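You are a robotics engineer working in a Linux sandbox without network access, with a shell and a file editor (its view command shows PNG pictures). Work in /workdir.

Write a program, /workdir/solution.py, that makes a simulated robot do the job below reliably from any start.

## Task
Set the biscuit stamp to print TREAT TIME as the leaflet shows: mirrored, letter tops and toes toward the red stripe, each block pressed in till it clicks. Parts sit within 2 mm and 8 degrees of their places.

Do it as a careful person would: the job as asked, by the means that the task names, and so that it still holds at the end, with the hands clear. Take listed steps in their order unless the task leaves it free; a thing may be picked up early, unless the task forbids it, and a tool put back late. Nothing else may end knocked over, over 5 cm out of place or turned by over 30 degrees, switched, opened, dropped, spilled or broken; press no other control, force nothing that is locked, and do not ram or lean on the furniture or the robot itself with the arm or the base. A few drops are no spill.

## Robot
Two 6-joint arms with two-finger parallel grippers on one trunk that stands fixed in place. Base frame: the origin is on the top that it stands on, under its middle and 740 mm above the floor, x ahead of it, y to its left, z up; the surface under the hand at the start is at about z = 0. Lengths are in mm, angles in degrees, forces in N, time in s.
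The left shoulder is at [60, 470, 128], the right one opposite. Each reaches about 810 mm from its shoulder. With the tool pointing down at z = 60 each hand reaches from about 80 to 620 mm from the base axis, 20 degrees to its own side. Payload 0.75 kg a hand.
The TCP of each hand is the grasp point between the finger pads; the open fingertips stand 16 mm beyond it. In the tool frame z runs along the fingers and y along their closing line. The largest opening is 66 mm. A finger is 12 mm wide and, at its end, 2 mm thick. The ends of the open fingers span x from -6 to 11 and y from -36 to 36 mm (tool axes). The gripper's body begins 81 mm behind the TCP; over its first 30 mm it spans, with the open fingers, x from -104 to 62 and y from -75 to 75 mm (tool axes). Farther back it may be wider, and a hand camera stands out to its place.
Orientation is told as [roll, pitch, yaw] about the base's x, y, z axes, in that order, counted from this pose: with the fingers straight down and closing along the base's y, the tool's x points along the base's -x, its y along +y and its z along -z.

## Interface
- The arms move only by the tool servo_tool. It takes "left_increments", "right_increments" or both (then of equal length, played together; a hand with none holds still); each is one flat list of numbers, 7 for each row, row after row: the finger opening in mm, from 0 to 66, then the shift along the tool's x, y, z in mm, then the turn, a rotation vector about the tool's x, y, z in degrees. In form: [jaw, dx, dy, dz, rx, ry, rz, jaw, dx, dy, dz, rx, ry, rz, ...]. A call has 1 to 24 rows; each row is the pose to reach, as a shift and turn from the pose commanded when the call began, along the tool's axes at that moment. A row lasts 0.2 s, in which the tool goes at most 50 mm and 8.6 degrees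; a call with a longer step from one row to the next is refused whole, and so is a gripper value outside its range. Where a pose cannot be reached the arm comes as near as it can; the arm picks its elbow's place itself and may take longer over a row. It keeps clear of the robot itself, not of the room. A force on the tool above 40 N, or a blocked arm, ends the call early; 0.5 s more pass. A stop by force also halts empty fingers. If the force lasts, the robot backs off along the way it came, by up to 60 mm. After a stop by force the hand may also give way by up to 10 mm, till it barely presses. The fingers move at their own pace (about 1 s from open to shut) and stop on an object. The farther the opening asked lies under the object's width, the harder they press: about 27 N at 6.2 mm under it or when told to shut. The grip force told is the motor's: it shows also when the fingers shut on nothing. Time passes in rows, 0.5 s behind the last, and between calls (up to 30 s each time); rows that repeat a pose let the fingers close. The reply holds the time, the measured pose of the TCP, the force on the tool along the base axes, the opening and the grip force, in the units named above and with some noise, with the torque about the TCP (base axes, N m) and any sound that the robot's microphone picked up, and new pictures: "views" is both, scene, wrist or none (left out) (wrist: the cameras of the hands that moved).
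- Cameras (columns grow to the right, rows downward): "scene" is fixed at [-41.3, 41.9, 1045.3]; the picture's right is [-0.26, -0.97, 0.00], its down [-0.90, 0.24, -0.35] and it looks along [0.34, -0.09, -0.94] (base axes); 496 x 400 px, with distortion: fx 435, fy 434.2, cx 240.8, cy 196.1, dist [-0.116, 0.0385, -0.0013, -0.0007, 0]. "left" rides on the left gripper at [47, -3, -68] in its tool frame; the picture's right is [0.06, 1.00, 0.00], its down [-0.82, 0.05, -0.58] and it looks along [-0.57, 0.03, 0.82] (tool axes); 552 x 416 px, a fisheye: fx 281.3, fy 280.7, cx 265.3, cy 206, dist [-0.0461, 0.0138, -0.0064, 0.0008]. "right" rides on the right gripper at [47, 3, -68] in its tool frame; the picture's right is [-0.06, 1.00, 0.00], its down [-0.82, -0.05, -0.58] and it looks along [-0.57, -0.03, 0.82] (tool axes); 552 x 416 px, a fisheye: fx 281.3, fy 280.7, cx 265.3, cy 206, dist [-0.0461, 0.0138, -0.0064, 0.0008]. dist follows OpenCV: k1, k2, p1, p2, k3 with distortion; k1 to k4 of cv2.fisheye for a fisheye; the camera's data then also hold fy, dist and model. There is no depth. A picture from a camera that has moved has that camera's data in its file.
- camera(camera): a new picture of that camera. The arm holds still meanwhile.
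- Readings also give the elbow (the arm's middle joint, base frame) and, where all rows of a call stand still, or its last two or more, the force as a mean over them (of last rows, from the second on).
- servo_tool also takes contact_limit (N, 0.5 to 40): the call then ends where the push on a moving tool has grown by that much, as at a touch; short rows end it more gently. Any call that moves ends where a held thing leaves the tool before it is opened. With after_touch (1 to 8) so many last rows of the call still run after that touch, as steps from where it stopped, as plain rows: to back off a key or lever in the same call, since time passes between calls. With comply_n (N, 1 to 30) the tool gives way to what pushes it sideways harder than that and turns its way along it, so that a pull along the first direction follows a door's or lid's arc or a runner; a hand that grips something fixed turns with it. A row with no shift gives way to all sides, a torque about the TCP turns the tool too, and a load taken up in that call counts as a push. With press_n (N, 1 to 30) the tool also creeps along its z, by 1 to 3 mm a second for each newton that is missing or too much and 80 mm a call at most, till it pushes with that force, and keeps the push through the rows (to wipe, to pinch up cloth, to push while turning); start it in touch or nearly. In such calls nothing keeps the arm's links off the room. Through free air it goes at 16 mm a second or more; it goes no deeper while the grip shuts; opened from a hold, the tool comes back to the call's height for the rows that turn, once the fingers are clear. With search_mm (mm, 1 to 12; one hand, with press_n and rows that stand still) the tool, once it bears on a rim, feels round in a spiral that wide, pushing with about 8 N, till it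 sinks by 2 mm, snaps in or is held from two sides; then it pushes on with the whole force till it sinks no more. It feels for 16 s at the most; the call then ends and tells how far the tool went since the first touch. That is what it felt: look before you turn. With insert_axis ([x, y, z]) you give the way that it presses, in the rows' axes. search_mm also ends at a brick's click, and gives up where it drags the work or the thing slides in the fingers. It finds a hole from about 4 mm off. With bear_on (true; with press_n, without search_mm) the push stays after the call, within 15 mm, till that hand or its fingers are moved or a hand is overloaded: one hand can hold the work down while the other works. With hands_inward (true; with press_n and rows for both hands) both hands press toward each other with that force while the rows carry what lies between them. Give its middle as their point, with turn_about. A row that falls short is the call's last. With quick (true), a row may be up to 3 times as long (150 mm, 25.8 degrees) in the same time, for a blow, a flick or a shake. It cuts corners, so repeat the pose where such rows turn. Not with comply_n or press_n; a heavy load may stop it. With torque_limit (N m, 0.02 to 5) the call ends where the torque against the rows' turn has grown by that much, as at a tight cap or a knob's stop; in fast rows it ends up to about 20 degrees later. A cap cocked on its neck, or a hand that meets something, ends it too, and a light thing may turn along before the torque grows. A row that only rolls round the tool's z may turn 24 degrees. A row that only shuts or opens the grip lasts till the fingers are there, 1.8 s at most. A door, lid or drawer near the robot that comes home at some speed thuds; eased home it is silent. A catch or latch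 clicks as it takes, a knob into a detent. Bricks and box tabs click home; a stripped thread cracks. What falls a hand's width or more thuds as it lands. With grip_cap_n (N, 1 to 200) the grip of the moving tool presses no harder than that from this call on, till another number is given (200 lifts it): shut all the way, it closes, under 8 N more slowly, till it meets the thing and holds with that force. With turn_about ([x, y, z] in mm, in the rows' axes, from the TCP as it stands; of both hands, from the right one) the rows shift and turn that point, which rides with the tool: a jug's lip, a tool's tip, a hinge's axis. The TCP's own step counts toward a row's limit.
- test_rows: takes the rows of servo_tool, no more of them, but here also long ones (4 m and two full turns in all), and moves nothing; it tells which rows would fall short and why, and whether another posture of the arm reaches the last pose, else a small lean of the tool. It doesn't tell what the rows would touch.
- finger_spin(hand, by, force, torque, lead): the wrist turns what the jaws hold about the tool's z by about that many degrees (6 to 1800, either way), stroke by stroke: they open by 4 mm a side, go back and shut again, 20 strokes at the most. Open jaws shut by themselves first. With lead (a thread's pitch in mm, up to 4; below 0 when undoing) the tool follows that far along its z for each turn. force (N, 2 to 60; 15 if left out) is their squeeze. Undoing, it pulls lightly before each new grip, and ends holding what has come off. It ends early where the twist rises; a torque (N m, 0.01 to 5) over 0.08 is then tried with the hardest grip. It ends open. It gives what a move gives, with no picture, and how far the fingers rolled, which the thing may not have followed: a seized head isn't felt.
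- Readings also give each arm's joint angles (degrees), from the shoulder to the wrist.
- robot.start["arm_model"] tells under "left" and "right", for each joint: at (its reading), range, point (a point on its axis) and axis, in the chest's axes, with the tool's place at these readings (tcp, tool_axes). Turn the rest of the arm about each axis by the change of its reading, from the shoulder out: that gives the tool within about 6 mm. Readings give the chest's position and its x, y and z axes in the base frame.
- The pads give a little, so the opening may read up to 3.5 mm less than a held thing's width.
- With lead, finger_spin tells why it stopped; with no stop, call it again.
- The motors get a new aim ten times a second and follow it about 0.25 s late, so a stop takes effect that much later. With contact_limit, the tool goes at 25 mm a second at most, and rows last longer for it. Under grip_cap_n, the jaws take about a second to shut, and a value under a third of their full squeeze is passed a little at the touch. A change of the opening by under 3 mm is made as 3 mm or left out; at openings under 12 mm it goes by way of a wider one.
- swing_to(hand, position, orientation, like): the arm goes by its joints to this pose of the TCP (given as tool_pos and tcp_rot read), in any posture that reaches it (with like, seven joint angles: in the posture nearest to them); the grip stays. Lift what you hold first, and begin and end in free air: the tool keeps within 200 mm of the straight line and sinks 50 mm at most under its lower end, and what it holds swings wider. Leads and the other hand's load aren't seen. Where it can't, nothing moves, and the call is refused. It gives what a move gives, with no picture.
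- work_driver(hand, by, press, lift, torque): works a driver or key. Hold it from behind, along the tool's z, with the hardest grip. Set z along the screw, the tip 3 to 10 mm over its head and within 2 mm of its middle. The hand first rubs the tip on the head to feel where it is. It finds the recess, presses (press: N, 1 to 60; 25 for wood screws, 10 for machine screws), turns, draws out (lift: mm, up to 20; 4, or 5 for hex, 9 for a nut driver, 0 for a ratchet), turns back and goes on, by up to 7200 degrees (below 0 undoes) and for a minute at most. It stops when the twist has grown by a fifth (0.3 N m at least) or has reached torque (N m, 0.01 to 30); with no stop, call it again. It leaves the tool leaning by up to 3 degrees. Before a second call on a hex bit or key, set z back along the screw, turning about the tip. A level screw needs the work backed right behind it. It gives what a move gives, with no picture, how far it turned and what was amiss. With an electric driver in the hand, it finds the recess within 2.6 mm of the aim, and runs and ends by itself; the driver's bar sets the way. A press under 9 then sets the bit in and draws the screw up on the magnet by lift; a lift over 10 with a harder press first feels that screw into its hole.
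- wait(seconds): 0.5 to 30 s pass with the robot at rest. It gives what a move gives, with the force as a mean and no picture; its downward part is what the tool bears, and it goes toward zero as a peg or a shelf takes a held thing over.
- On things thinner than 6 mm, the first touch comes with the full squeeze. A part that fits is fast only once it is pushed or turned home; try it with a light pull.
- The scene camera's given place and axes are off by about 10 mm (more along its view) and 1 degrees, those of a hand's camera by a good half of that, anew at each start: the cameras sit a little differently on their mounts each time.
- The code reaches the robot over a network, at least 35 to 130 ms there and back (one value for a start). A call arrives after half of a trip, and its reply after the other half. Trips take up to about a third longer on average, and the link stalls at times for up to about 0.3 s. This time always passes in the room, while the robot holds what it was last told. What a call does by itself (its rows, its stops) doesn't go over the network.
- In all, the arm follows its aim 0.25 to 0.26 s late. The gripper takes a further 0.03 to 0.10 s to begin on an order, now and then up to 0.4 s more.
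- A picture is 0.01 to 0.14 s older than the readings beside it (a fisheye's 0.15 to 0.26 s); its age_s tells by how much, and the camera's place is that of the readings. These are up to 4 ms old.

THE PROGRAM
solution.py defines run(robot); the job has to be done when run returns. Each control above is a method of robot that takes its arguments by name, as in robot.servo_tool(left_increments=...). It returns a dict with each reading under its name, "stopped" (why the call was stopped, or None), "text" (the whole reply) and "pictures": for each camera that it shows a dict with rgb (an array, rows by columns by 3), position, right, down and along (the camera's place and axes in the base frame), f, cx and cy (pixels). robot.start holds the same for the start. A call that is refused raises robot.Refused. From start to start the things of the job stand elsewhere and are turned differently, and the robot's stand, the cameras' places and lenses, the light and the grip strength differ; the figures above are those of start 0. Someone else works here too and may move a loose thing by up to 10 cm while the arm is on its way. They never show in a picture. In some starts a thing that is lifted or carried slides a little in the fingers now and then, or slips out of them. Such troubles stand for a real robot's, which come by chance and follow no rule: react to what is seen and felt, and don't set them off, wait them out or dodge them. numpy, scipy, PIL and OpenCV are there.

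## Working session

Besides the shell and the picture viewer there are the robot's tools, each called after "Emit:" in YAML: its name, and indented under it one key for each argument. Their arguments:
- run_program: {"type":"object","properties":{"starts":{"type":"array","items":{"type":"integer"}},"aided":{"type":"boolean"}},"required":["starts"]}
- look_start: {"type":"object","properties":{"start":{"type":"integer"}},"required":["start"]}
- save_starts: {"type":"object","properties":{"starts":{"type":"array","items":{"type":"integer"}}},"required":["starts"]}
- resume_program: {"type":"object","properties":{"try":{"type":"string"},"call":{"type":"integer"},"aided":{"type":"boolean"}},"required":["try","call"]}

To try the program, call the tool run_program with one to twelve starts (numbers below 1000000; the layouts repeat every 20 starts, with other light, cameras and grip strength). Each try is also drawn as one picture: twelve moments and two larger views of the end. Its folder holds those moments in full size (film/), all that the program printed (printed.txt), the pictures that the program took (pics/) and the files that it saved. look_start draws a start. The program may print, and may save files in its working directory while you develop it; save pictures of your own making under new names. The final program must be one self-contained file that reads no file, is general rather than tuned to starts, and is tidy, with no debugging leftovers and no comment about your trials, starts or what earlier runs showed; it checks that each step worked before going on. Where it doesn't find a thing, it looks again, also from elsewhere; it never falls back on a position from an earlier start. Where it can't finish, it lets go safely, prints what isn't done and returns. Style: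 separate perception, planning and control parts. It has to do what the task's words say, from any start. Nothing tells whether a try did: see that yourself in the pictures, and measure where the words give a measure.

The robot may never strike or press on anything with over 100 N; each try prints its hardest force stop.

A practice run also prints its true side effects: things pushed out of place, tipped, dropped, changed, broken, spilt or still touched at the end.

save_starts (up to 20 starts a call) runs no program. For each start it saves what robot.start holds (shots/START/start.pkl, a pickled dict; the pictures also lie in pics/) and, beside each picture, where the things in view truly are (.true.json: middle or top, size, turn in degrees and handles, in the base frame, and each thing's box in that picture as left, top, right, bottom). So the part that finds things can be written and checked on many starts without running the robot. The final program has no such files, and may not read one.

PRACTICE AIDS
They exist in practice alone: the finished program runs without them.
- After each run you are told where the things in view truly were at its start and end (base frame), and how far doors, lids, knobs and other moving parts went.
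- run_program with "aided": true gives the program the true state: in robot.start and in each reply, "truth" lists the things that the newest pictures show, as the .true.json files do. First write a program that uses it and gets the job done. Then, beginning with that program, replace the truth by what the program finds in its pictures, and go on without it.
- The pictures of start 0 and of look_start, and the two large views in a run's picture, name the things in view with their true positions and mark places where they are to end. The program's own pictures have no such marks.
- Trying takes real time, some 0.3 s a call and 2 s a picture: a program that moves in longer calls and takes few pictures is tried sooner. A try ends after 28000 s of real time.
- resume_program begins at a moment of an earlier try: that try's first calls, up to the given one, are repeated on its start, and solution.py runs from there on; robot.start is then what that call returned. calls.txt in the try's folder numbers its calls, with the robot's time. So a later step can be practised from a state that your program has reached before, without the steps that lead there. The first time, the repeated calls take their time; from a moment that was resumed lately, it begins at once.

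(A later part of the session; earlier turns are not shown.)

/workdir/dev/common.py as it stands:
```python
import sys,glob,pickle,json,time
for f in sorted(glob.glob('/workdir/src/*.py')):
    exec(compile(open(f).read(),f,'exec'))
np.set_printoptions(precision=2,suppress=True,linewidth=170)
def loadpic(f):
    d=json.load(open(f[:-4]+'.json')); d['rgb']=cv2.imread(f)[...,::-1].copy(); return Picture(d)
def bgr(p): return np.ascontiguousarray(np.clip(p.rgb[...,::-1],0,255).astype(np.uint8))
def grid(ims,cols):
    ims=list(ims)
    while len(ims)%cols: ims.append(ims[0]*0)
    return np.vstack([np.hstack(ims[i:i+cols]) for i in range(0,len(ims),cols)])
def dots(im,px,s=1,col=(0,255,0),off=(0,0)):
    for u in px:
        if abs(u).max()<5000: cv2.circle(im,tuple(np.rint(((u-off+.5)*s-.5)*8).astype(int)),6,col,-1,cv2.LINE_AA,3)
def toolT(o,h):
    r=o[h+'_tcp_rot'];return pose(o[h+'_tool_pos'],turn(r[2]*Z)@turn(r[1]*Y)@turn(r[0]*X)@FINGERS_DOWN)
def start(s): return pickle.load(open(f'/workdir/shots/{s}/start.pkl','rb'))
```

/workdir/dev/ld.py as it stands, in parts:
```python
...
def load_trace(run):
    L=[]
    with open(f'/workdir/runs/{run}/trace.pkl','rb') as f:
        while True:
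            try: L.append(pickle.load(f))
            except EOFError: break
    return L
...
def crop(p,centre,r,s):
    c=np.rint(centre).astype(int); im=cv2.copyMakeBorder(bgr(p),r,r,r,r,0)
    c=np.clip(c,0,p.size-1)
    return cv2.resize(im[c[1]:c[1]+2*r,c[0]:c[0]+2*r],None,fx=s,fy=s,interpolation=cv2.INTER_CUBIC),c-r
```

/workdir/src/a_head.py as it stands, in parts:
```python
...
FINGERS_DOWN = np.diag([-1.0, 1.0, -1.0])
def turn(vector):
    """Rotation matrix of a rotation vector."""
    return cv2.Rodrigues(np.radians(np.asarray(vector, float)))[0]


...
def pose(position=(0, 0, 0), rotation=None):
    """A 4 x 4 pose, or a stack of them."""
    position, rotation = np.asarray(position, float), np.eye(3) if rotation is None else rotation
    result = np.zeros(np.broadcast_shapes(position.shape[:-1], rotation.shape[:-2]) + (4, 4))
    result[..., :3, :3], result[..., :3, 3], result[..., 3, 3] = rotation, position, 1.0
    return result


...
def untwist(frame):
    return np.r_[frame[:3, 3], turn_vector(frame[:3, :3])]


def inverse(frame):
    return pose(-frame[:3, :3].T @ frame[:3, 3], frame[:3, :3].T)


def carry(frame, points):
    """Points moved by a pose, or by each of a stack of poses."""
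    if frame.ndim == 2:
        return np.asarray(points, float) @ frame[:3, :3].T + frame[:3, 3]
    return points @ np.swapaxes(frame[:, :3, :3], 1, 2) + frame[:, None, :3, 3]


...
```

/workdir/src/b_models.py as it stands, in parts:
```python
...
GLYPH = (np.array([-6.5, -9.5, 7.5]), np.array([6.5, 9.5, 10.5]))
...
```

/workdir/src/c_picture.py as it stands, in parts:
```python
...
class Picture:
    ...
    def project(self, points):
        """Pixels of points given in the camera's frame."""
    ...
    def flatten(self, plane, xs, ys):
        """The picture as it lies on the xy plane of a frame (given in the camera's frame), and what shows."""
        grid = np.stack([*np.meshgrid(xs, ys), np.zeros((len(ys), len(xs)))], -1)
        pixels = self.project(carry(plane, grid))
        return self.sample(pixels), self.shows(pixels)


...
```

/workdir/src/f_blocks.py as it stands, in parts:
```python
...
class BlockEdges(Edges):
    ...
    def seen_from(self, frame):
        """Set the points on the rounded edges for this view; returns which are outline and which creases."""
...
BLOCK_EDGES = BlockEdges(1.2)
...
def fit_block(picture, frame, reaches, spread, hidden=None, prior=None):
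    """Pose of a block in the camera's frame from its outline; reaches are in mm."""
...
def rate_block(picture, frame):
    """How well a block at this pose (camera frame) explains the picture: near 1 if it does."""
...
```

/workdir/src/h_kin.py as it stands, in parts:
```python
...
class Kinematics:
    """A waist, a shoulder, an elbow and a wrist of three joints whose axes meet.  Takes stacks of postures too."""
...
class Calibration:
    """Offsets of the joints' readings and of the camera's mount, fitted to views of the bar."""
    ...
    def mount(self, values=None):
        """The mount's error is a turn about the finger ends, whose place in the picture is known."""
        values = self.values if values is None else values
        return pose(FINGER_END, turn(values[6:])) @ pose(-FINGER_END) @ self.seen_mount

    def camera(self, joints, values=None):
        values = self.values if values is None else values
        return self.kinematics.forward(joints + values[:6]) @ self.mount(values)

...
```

View /workdir/v/a.png

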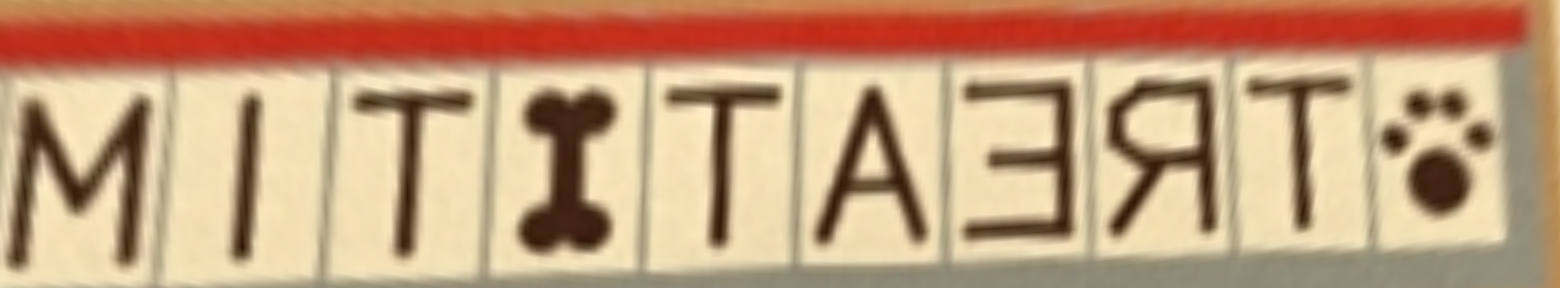

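View /workdir/v/b.png

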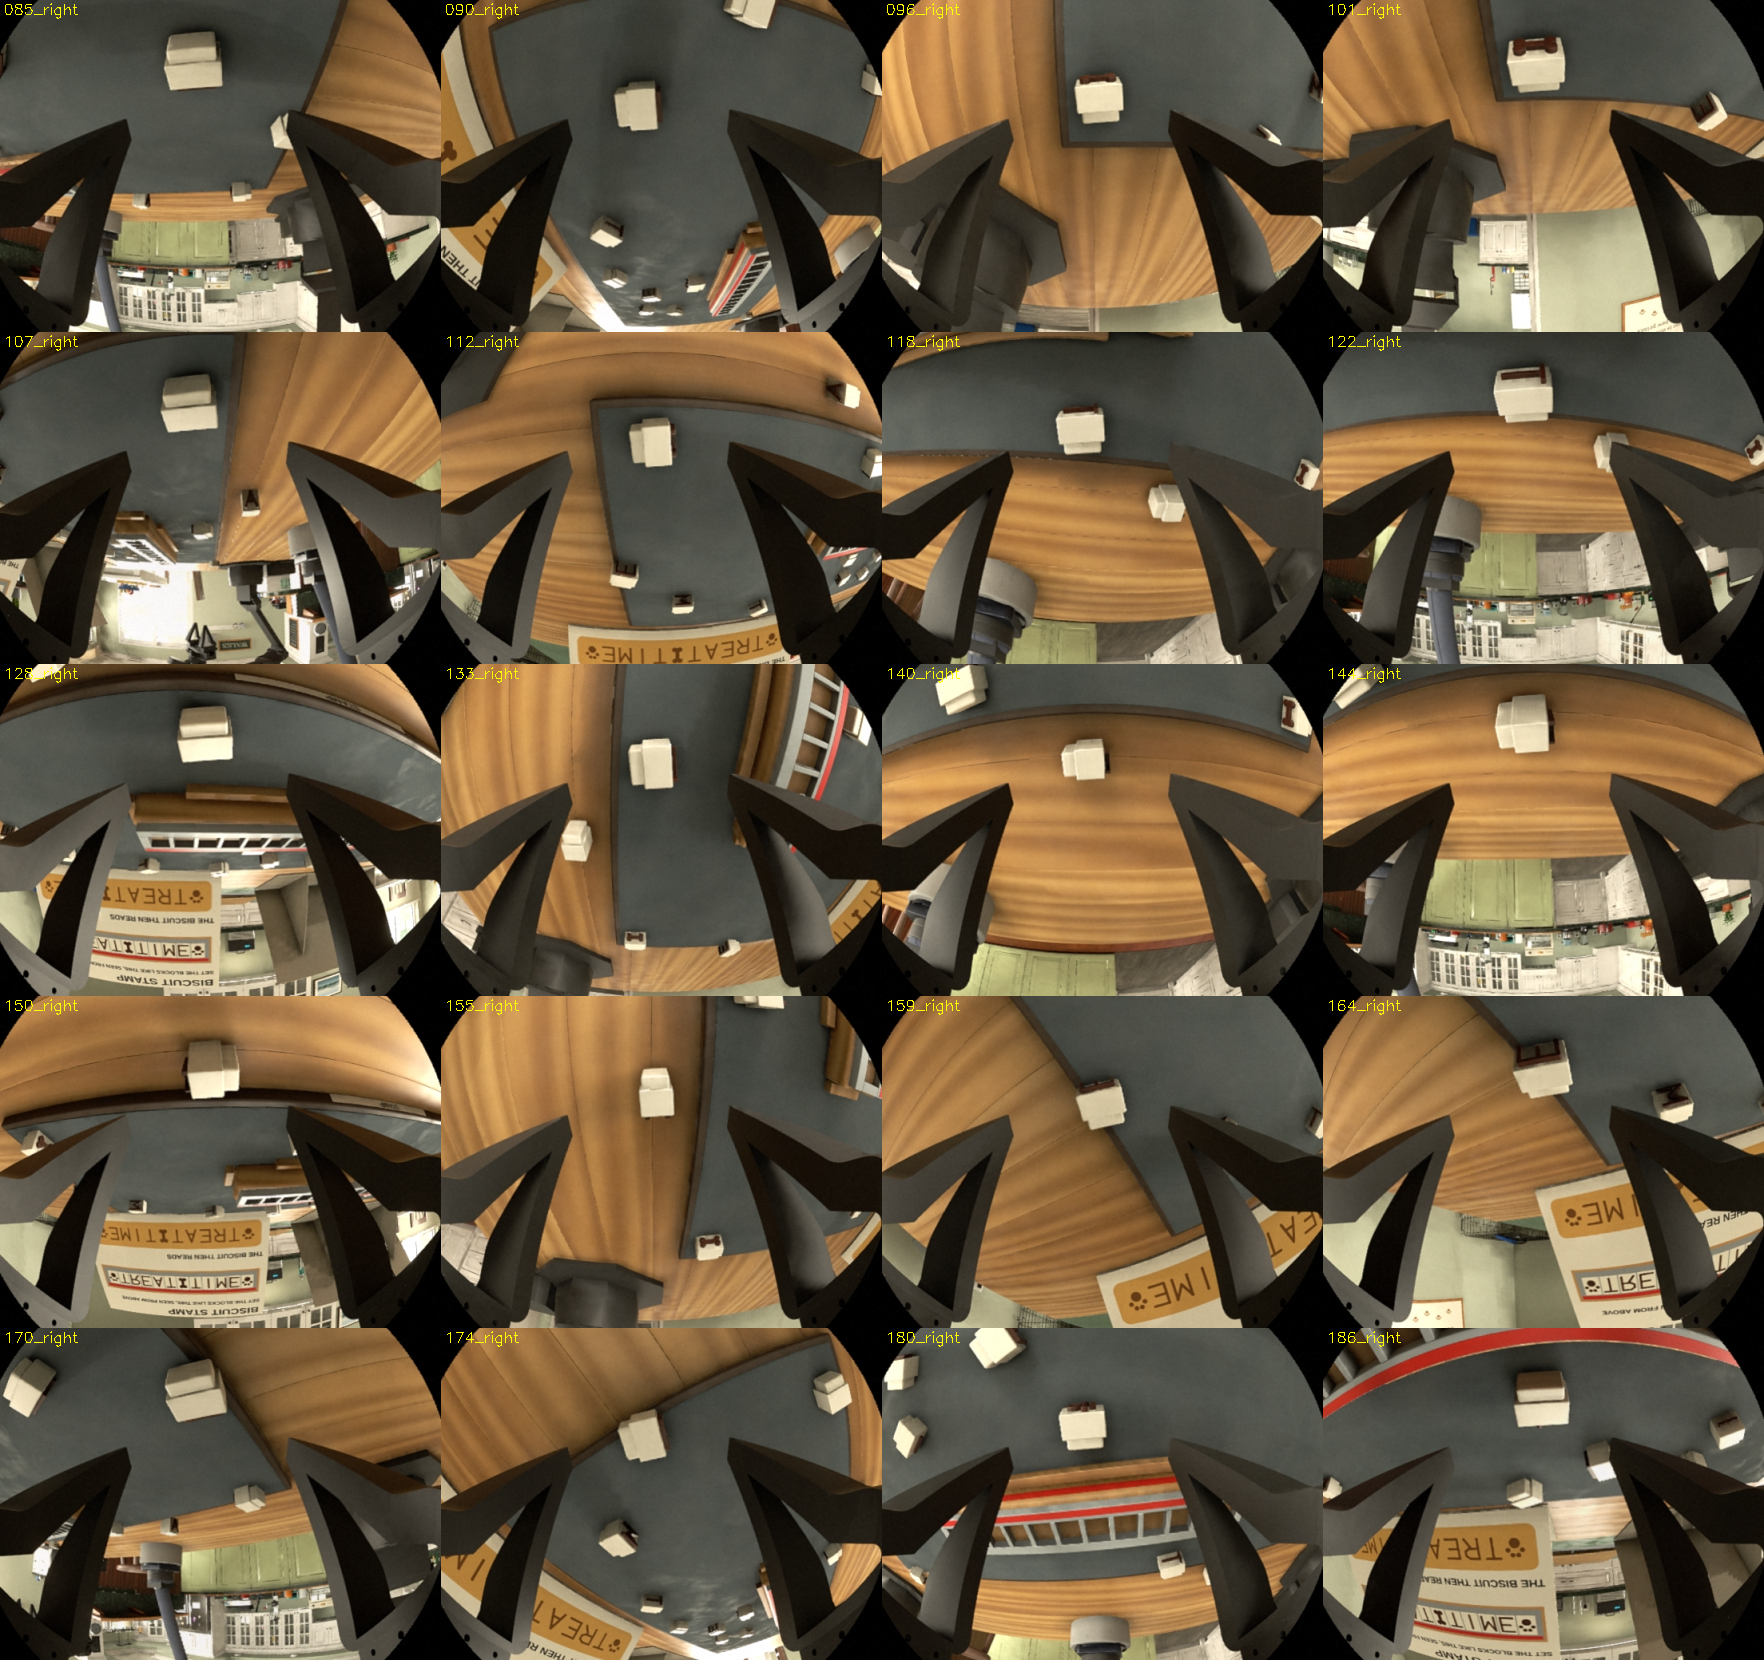

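```bash
cd /workdir; cat > src/g_glyph.py <<'E'
# ---- the glyphs -------------------------------------------------------------

# As they stand on the blocks (mirrored), top toward +y: strokes, and discs as (x, y, radius).
STROKE = 1.6
GLYPH_STROKES = {
    "I": [[(0, 9), (0, -9)]],
    "T": [[(0, 9), (0, -9)], [(-5.7, 9), (5.7, 9)]],
    "E": [[(-5.7, 9), (5.7, 9), (5.7, -9), (-5.7, -9)], [(5.7, 0), (-3, 0)]],
    "M": [[(-5.7, -9), (-5.7, 9), (0, -3), (5.7, 9), (5.7, -9)]],
    "A": [[(-5.7, -9), (0, 9), (5.7, -9)], [(-3.8, -3), (3.8, -3)]],
    "R": [[(5.7, -9), (5.7, 9), (-3, 9), (-5.7, 6.2), (-5.7, 2.8), (-3, 0), (5.7, 0)], [(0, 0), (-5.7, -9)]],
    "bone": [[(-0.9, 6), (-0.9, -6)], [(0.9, 6), (0.9, -6)]],
    "paw": []}
GLYPH_DISCS = {"bone": [(x, y, 2.7) for x in (-2.6, 2.6) for y in (-6.7, 6.7)],
               "paw": [(0, -3.5, 3.9), (-5.3, 2.7, 1.8), (5.3, 2.7, 1.8), (-2, 6.6, 1.8), (2, 6.6, 1.8)]}
SYMMETRIC = ("I", "bone")
HALF_TURN = pose(rotation=turn(180 * Z))


def glyph_image(name, eye, half, cell):
    """What a raised glyph hides of the head's top, seen from an eye in the block's frame."""
    fine = cell / 4
    image = np.zeros(4 * (2 * half[::-1] + 1), np.uint8)
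    for z in np.linspace(GLYPH[0][2], GLYPH[1][2], 7):
        gain = (eye[2] - GLYPH[0][2]) / (eye[2] - z)

        def place(points):
            return np.rint((eye[:2] + (np.array(points) - eye[:2]) * gain) / fine + 4 * half + 1.5).astype(np.int32)

        for stroke in GLYPH_STROKES[name]:
            cv2.polylines(image, [place(stroke)], False, 255, round(STROKE / fine))
        for x, y, radius in GLYPH_DISCS.get(name, ()):
            cv2.circle(image, tuple(map(int, place((x, y)))), round(radius / fine), 255, -1)
    return cv2.GaussianBlur(cv2.resize(image, None, fx=0.25, fy=0.25, interpolation=cv2.INTER_AREA), (0, 0), 0.35 / cell)


def read_glyph(picture, frame):
    """The glyph on a block (camera frame) and whether it stands half a turn round; None unless that is clear."""
    cell, half, play = 0.25, np.array([30, 44]), 6
    matches = []
    for turned in (False, True):
        view = frame @ HALF_TURN if turned else frame
        eye = inverse(view)[:3, 3]
        flat, shown = picture.flatten(view @ pose(GLYPH[0][2] * Z), *(np.arange(-n, n + 1) * cell for n in half + play))
        if eye[2] < 0.55 * np.linalg.norm(eye) or shown[play:-play, play:-play].mean() < 0.9:
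            return None
        green = flat[..., 1]
        dark = np.clip((0.8 - green / np.percentile(green[play:-play, play:-play], 90)) / 0.35, 0, 1).astype(np.float32)
        for name in GLYPH_STROKES:
            if not (turned and name in SYMMETRIC):
                image = glyph_image(name, eye, half, cell).astype(np.float32)
                matches.append((cv2.matchTemplate(dark, image, cv2.TM_CCOEFF_NORMED).max(), name, turned))
    matches.sort(reverse=True)
    read_glyph.matches = matches
    return matches[0][1:] if matches[0][0] > 0.7 and matches[0][0] - matches[1][0] > 0.08 else None


E
cat > dev/t21.py <<'E'
exec(open('/workdir/dev/ld.py').read())
st=start(0); k=Kinematics(st,'right')
ims=[]
for run in('007_start0','008_start0'):
    L=load_trace(run); calls=[d for t,d in L if t=='call' and d['pics']]
    fs=sorted(glob.glob(f'runs/{run}/pics/*_right.png'))
    print(len(fs),len(calls))
    for f,c in zip(fs[-len(calls):],calls):
        cal=Calibration(k,c['mount']);cal.values=c['cal'];p=loadpic(f);p.frame=cal.camera(c['joints']);op=c['reply']['right_opening']
        if op>30: continue
        best=None
        for lean in (0,-42,90,-90,42):
            H=pose([3.5,0,12.5],turn(lean*Y)@FINGERS_DOWN)
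            fit=fit_block(p,inverse(cal.mount())@H,(3,2,1.5,1,.5),(3,3,3,4,4,4))
            if best is None or fit.count>best[0].count: best=fit,H,lean
        fit,H,lean=best
        g=read_glyph(p,fit.frame)
        print(f[-13:],lean,untwist(inverse(pose([0,0,0],H[:3,:3]))@cal.mount()@fit.frame)[3:],(cal.mount()@fit.frame)[:3,3],round(fit.support,2),fit.count,round(rate_block(p,fit.frame),2),g,[(round(float(a),2),b,c) for a,b,c in getattr(read_glyph,'matches',[])[:3]])
        im,o=crop(p,p.project(fit.frame[:3,3]),60,3);ol,cr=BLOCK_EDGES.seen_from(fit.frame);px=p.project(carry(fit.frame,BLOCK_EDGES.points));dots(im,px[ol],3,(0,255,0),o);dots(im,px[cr],3,(255,0,0),o);ims.append(im)
cv2.imwrite('v/a.png',grid(ims,5))
E
python dev/t21.py
```

```text
13 12
056_right.png -90 [ 0.28 -1.05  0.02] [ 1.32  0.14 11.38] 0.97 65 0.96 None []
058_right.png -90 [ 0.42 -0.39 -0.  ] [ 1.29  0.13 11.36] 1.0 67 0.96 None []
073_right.png -42 [-0.2  -2.48  0.2 ] [ 3.49  0.1  15.24] 0.96 90 0.81 ('M', False) [(0.95, 'M', False), (0.63, 'M', True), (0.56, 'R', True)]
076_right.png -42 [-0.35 -2.69  0.18] [ 3.44  0.06 15.42] 0.99 93 0.97 ('M', False) [(0.9, 'M', False), (0.61, 'M', True), (0.49, 'R', True)]
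078_right.png -42 [-0.61 -3.05  0.14] [ 3.42  0.02 15.46] 1.0 94 0.95 ('M', False) [(0.91, 'M', False), (0.62, 'M', True), (0.5, 'R', True)]
8 7
095_right.png 0 [ 0.28 -0.1  -0.84] [ 3.71  0.01 12.25] 0.78 61 0.7 ('M', True) [(0.88, 'M', True), (0.68, 'M', False), (0.59, 'R', False)]
097_right.png 0 [-1.67  3.99 -0.59] [ 3.07 -0.17 11.86] 0.69 54 0.56 ('M', True) [(0.84, 'M', True), (0.68, 'M', False), (0.49, 'R', False)]
103_right.png 0 [-0.09  0.06 -0.66] [ 3.7  -0.04 12.32] 0.77 60 0.53 ('M', True) [(0.83, 'M', True), (0.67, 'M', False), (0.55, 'R', False)]
106_right.png 0 [ 1.19  0.57 -0.58] [ 3.62  0.   11.05] 0.67 52 0.7 ('M', True) [(0.78, 'M', True), (0.66, 'M', False), (0.52, 'R', False)]
108_right.png 0 [ 1.87 -2.72 -0.6 ] [ 4.46 -0.01  9.89] 0.78 73 0.73 ('M', True) [(0.85, 'M', True), (0.67, 'M', False), (0.56, 'R', False)]
```

View /workdir/v/a.png

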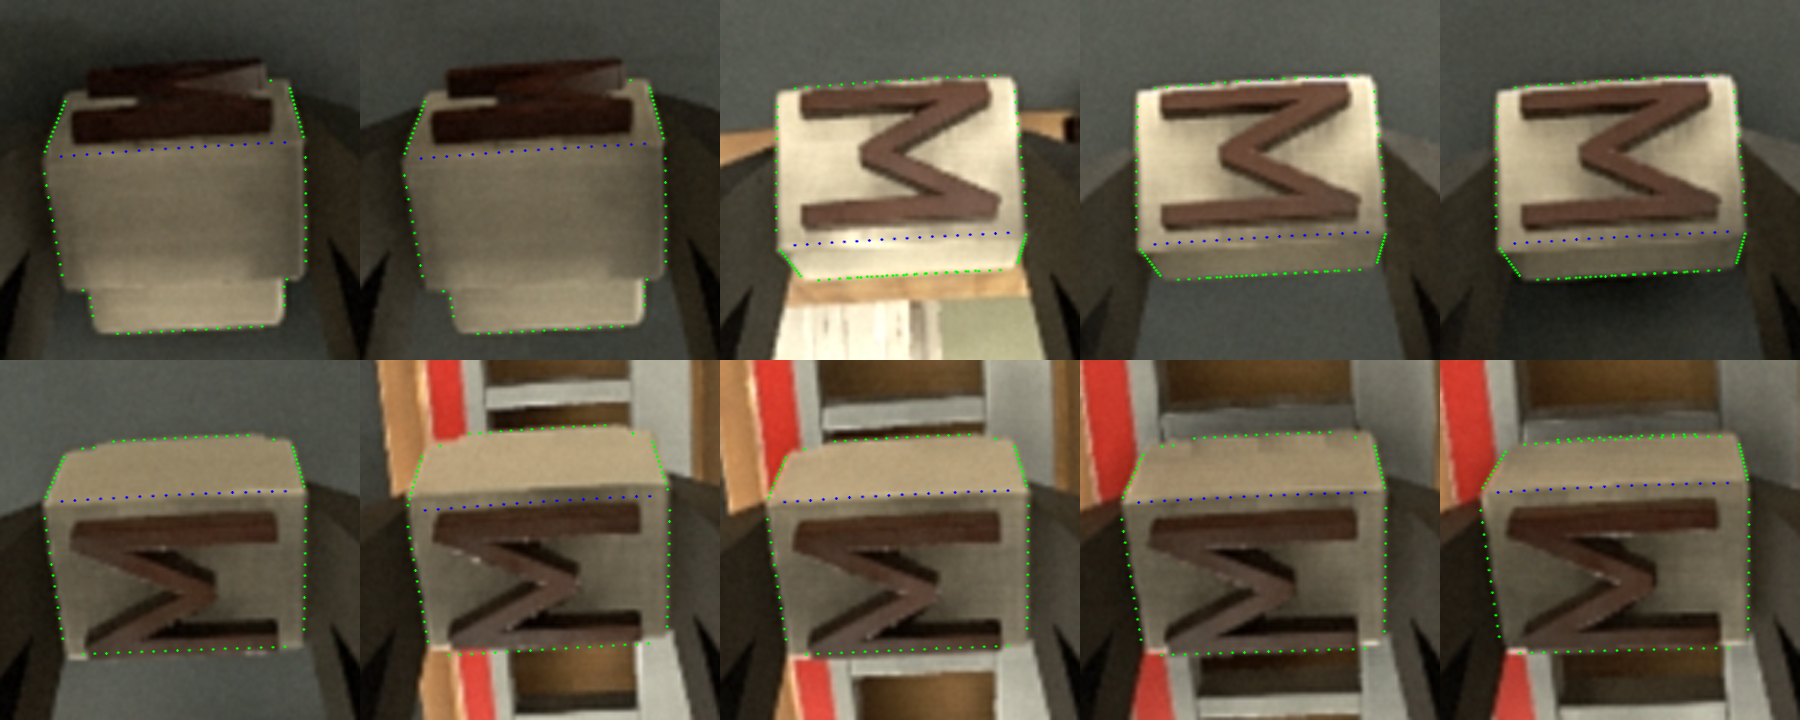

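```bash
cd /workdir; cat runs/008_start0/out.txt | cut -c1-330; echo; cat runs/007_start0/out.txt | cut -c1-250; tail -12 runs/008_start0/calls.txt | cut -c1-200; python - <<'E'
exec(open('/workdir/dev/ld.py').read())
L=load_trace('008_start0')
c=[d for t,d in L if t=='call' and 'press_n' in d['opt']]
for d in c: print({k:v for k,v in d['reply'].items() if k not in('text','truth')})
E
```

```text
B [ 290.74 -231.01   27.15   -0.95   -1.37  -90.14] 0.94
at tool [ 290.6  -227.     38.57] err [-0.5   0.15  0.73 -0.04 -0.1   0.01] F [0.9 0.6 2.6] op 45.9 0.0 t 120.8 None []
grip tool [ 290.57 -227.     38.68] err  F [-1.8 -0.9 -0.9] op 22.8 26.9 t 122.0 None []
H [   3.38    0.1    17.25 -179.12   -0.1   -10.4 ] 0.81
rel [ 0.35  1.63 24.72 -0.94 -1.54  0.42] bar [ 0.13  0.29 -0.03 -0.01 -0.01  0.01] 0.74 0.97 H [-0.37  0.29 -1.08 -1.37 -0.93  0.2 ]
above tool [285.09 -38.58  79.53] err [-0.1   0.29 -0.18 -0.26  0.07  0.12] F [ 0.4  2.8 -0.6] op 22.8 27.1 t 131.8 None []
rel [ 0.34 -0.36 11.95  0.36  0.53 -0.45] bar [-0.03  0.09  0.02 -0.04  0.04  0.  ] 0.77 0.99 H [ 0.32 -0.22  0.81  0.55  0.62 -0.3 ]
search tool [285.54 -37.12  63.31] err  F [-2.1 -2.9  1.9] op 22.8 26.4 t 139.8 stopped in row 2 (right hand): it sank and bears again, or is held from two sides; the commanded pose is now the measured one []
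t: 139.8
left_tool_pos: [234.3, 383.9, 227.5]
left_tcp_rot: [0.9, -2.3, -31.0]
left_force: [0.6, -0.1, -0.5]
left_mean force: [0.01, -0.21, 0.08]
left_moment: [0.03, 0.04, 0.0]
left_opening: 66.0
left_grasp_force: 0.0
left_joint angles: [27.0, -33.0, 0.0, 120.2, -0.7, 90.5, -4.0]
left_elbow: [-41.0, 522.0, 412.1]
right_tool_pos: [288.3, -46.2, 63.9]
right_tcp_rot: [-1.5, 7.0, 89.8]
right_force: [-2.1, -2.9, 1.9]
right_mean force: [-0.81, -0.69, 9.21]
right_moment: [0.24, -0.01, 0.0]
right_opening: 22.8
right_grasp_force: 26.4
right_joint angles: [63.5, 32.9, 0.0, 73.6, -4.5, 79.1, -25.4]
right_elbow: [155.0, -279.1, 348.1]
right joints allow a turn about the tool's z of: [200.0, -150.0]
the right tool went since the first touch: [0.4, 2.0, -5.6]
chest position: [0.0, -0.0, 128.0]
chest axes: [[1.0, 0.0, 0.0], [0.0, 1.0, 0.0], [0.0, 0.0, 1.0]]
stopped in row 2 (right hand): it sank and bears again, or is held from two sides; the commanded pose is now the measured one
rel [-2.34 -0.61 -6.81 -0.57  0.77 -0.24] bar [-0.39  0.34  0.1  -0.47  0.08 -0.  ] 0.74 0.99 H [-0.87 -0.86 -1.72 -1.4  -0.35 -0.27]
press tool [285.43 -37.73  61.38] err  F [-6.2 -7.5 32.4] op 23.1 27.1 t 142.9 None ['heard: snap']
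t: 142.9
left_tool_pos: [234.3, 383.9, 227.5]
left_tcp_rot: [0.9, -2.3, -31.0]
left_force: [0.2, 0.2, -0.3]
left_mean force: [0.15, 0.03, 0.18]
left_moment: [0.01, -0.03, 0.0]
left_opening: 66.0
left_grasp_force: 0.2
left_joint angles: [27.0, -33.0, 0.0, 120.2, -0.7, 90.5, -4.0]
left_elbow: [-41.0, 522.0, 412.1]
right_tool_pos: [288.3, -46.6, 61.8]
right_tcp_rot: [-2.2, 5.6, 89.9]
right_force: [-6.2, -7.5, 32.4]
right_mean force: [-3.51, -5.88, 25.25]
right_moment: [-0.35, 0.46, -0.07]
right_opening: 23.1
right_grasp_force: 27.1
right_joint angles: [63.5, 31.8, 0.0, 75.9, -4.6, 76.4, -25.3]
right_elbow: [153.0, -283.0, 352.1]
right joints allow a turn about the tool's z of: [200.0, -150.0]
chest position: [0.0, -0.0, 128.0]
chest axes: [[1.0, 0.0, 0.0003], [0.0, 1.0, 0.0], [-0.0003, 0.0, 1.0]]
heard: snap
rel [ -3.02  -0.83 -11.71   0.66   2.31  -0.3 ] bar [-0.9   0.57  0.17 -0.53  0.1   0.03] 0.73 0.98 H [-1.78 -1.25 -4.4  -1.02 -0.24 -0.41]

B [ 396.08 -263.01   21.97] 1.0
at tool [ 398.61 -264.09   32.71] err [ 1.   -1.14  1.26  0.06  0.1  -0.24] F [0.9 0.8 3. ] op 45.9 0.1 t 74.8 None []
grip tool [ 397.55 -263.43   32.21] err  F [-1.6 -1.4 -0.1] op 22.8 27.3 t 76.9 None []
lift tool [ 400.77 -263.05   72.66] err  F [ 0.2  0.3 -4.3] op 22.8 27.0 t 78.9 None []
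held [ 1.19  0.17 -1.89 -0.11  0.18  0.14] 1.0
put tool [ 290.21 -233.49   34.05] err [ 0.01  0.21 -1.55 -0.05 -0.17  0.01] F [0.6 0.8 3.1] op 22.8 27.0 t 85.6 None []
open tool [ 290.46 -233.81   33.54] err  F [-1.5 -1.4 -1.9] op 45.9 0.0 t 86.8 None []
B [ 290.38 -232.09   20.96] 1.0
B [ 290.6  -231.17   20.72] 0.95
at tool [ 291.71 -222.98   33.47] err [-0.65  1.02 -2.77  0.02  0.11  0.23] F [2.1 2.1 9.1] op 45.9 0.0 t 94.3 None []
grip tool [ 291.96 -223.03   33.75] err  F [0.  1.2 3.1] op 22.8 26.6 t 96.3 None []
lift tool [ 290.68 -225.71   68.67] err  F [ 0.2  0.1 -4.6] op 22.8 26.8 t 97.5 None []
held [ 0.39  1.33 -0.77 -1.34  0.14  0.06] 0.98
put tool [ 290.3  -239.32   38.62] err [ 1.49  0.3  -2.37 -0.1   0.08 -0.06] F [-2.  -3.9  9.6] op 22.8 26.4 t 104.5 None []
B [ 290.31 -227.98   27.67  -10.75   -8.85  -89.48]
open tool [ 290.03 -238.33   38.15] err  F [1.1 1.5 0.1] op 45.9 0.1 t 106.5 None []
B [ 290.42 -230.95   27.45   -1.43   -0.92  -89.63] 1.0
77 128.8 s servo_tool
78 129.8 s servo_tool
79 130.8 s servo_tool
80 131.8 s servo_tool
81 132.6 s servo_tool
82 139.8 s servo_tool
83 140.6 s servo_tool
84 142.9 s servo_tool
85 143.7 s servo_tool
86 144.9 s servo_tool
87 146.1 s servo_tool
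88 146.9 s servo_tool
{'stopped': 'stopped in row 2 (right hand): it sank and bears again, or is held from two sides; the commanded pose is now the measured one', 't': 139.8, 'left_tool_pos': [234.3, 383.9, 227.5], 'left_tcp_rot': [0.9, -2.3, -31.0], 'left_force': [0.6, -0.1, -0.5], 'left_mean force': [0.01, -0.21, 0.08], 'left_moment': [0.03, 0.04, 0.0], 'left_opening': 66.0, 'left_grasp_force': 0.0, 'left_joint angles': [27.0, -33.0, 0.0, 120.2, -0.7, 90.5, -4.0], 'left_elbow': [-41.0, 522.0, 412.1], 'right_tool_pos': [288.3, -46.2, 63.9], 'right_tcp_rot': [-1.5, 7.0, 89.8], 'right_force': [-2.1, -2.9, 1.9], 'right_mean force': [-0.81, -0.69, 9.21], 'right_moment': [0.24, -0.01, 0.0], 'right_opening': 22.8, 'right_grasp_force': 26.4, 'right_joint angles': [63.5, 32.9, 0.0, 73.6, -4.5, 79.1, -25.4], 'right_elbow': [155.0, -279.1, 348.1], "right joints allow a turn about the tool's z of": [200.0, -150.0], 'the right tool went since the first touch': [0.4, 2.0, -5.6], 'chest position': [0.0, -0.0, 128.0], 'chest axes': [[1.0, 0.0, 0.0], [0.0, 1.0, 0.0], [0.0, 0.0, 1.0]], 'stopped in row 2 (right hand)': 'it sank and bears again, or is held from two sides; the commanded pose is now the measured one'}
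{'stopped': None, 't': 142.9, 'left_tool_pos': [234.3, 383.9, 227.5], 'left_tcp_rot': [0.9, -2.3, -31.0], 'left_force': [0.2, 0.2, -0.3], 'left_mean force': [0.15, 0.03, 0.18], 'left_moment': [0.01, -0.03, 0.0], 'left_opening': 66.0, 'left_grasp_force': 0.2, 'left_joint angles': [27.0, -33.0, 0.0, 120.2, -0.7, 90.5, -4.0], 'left_elbow': [-41.0, 522.0, 412.1], 'right_tool_pos': [288.3, -46.6, 61.8], 'right_tcp_rot': [-2.2, 5.6, 89.9], 'right_force': [-6.2, -7.5, 32.4], 'right_mean force': [-3.51, -5.88, 25.25], 'right_moment': [-0.35, 0.46, -0.07], 'right_opening': 23.1, 'right_grasp_force': 27.1, 'right_joint angles': [63.5, 31.8, 0.0, 75.9, -4.6, 76.4, -25.3], 'right_elbow': [153.0, -283.0, 352.1], "right joints allow a turn about the tool's z of": [200.0, -150.0], 'chest position': [0.0, -0.0, 128.0], 'chest axes': [[1.0, 0.0, 0.0003], [0.0, 1.0, 0.0], [-0.0003, 0.0, 1.0]], 'heard': 'snap'}
```

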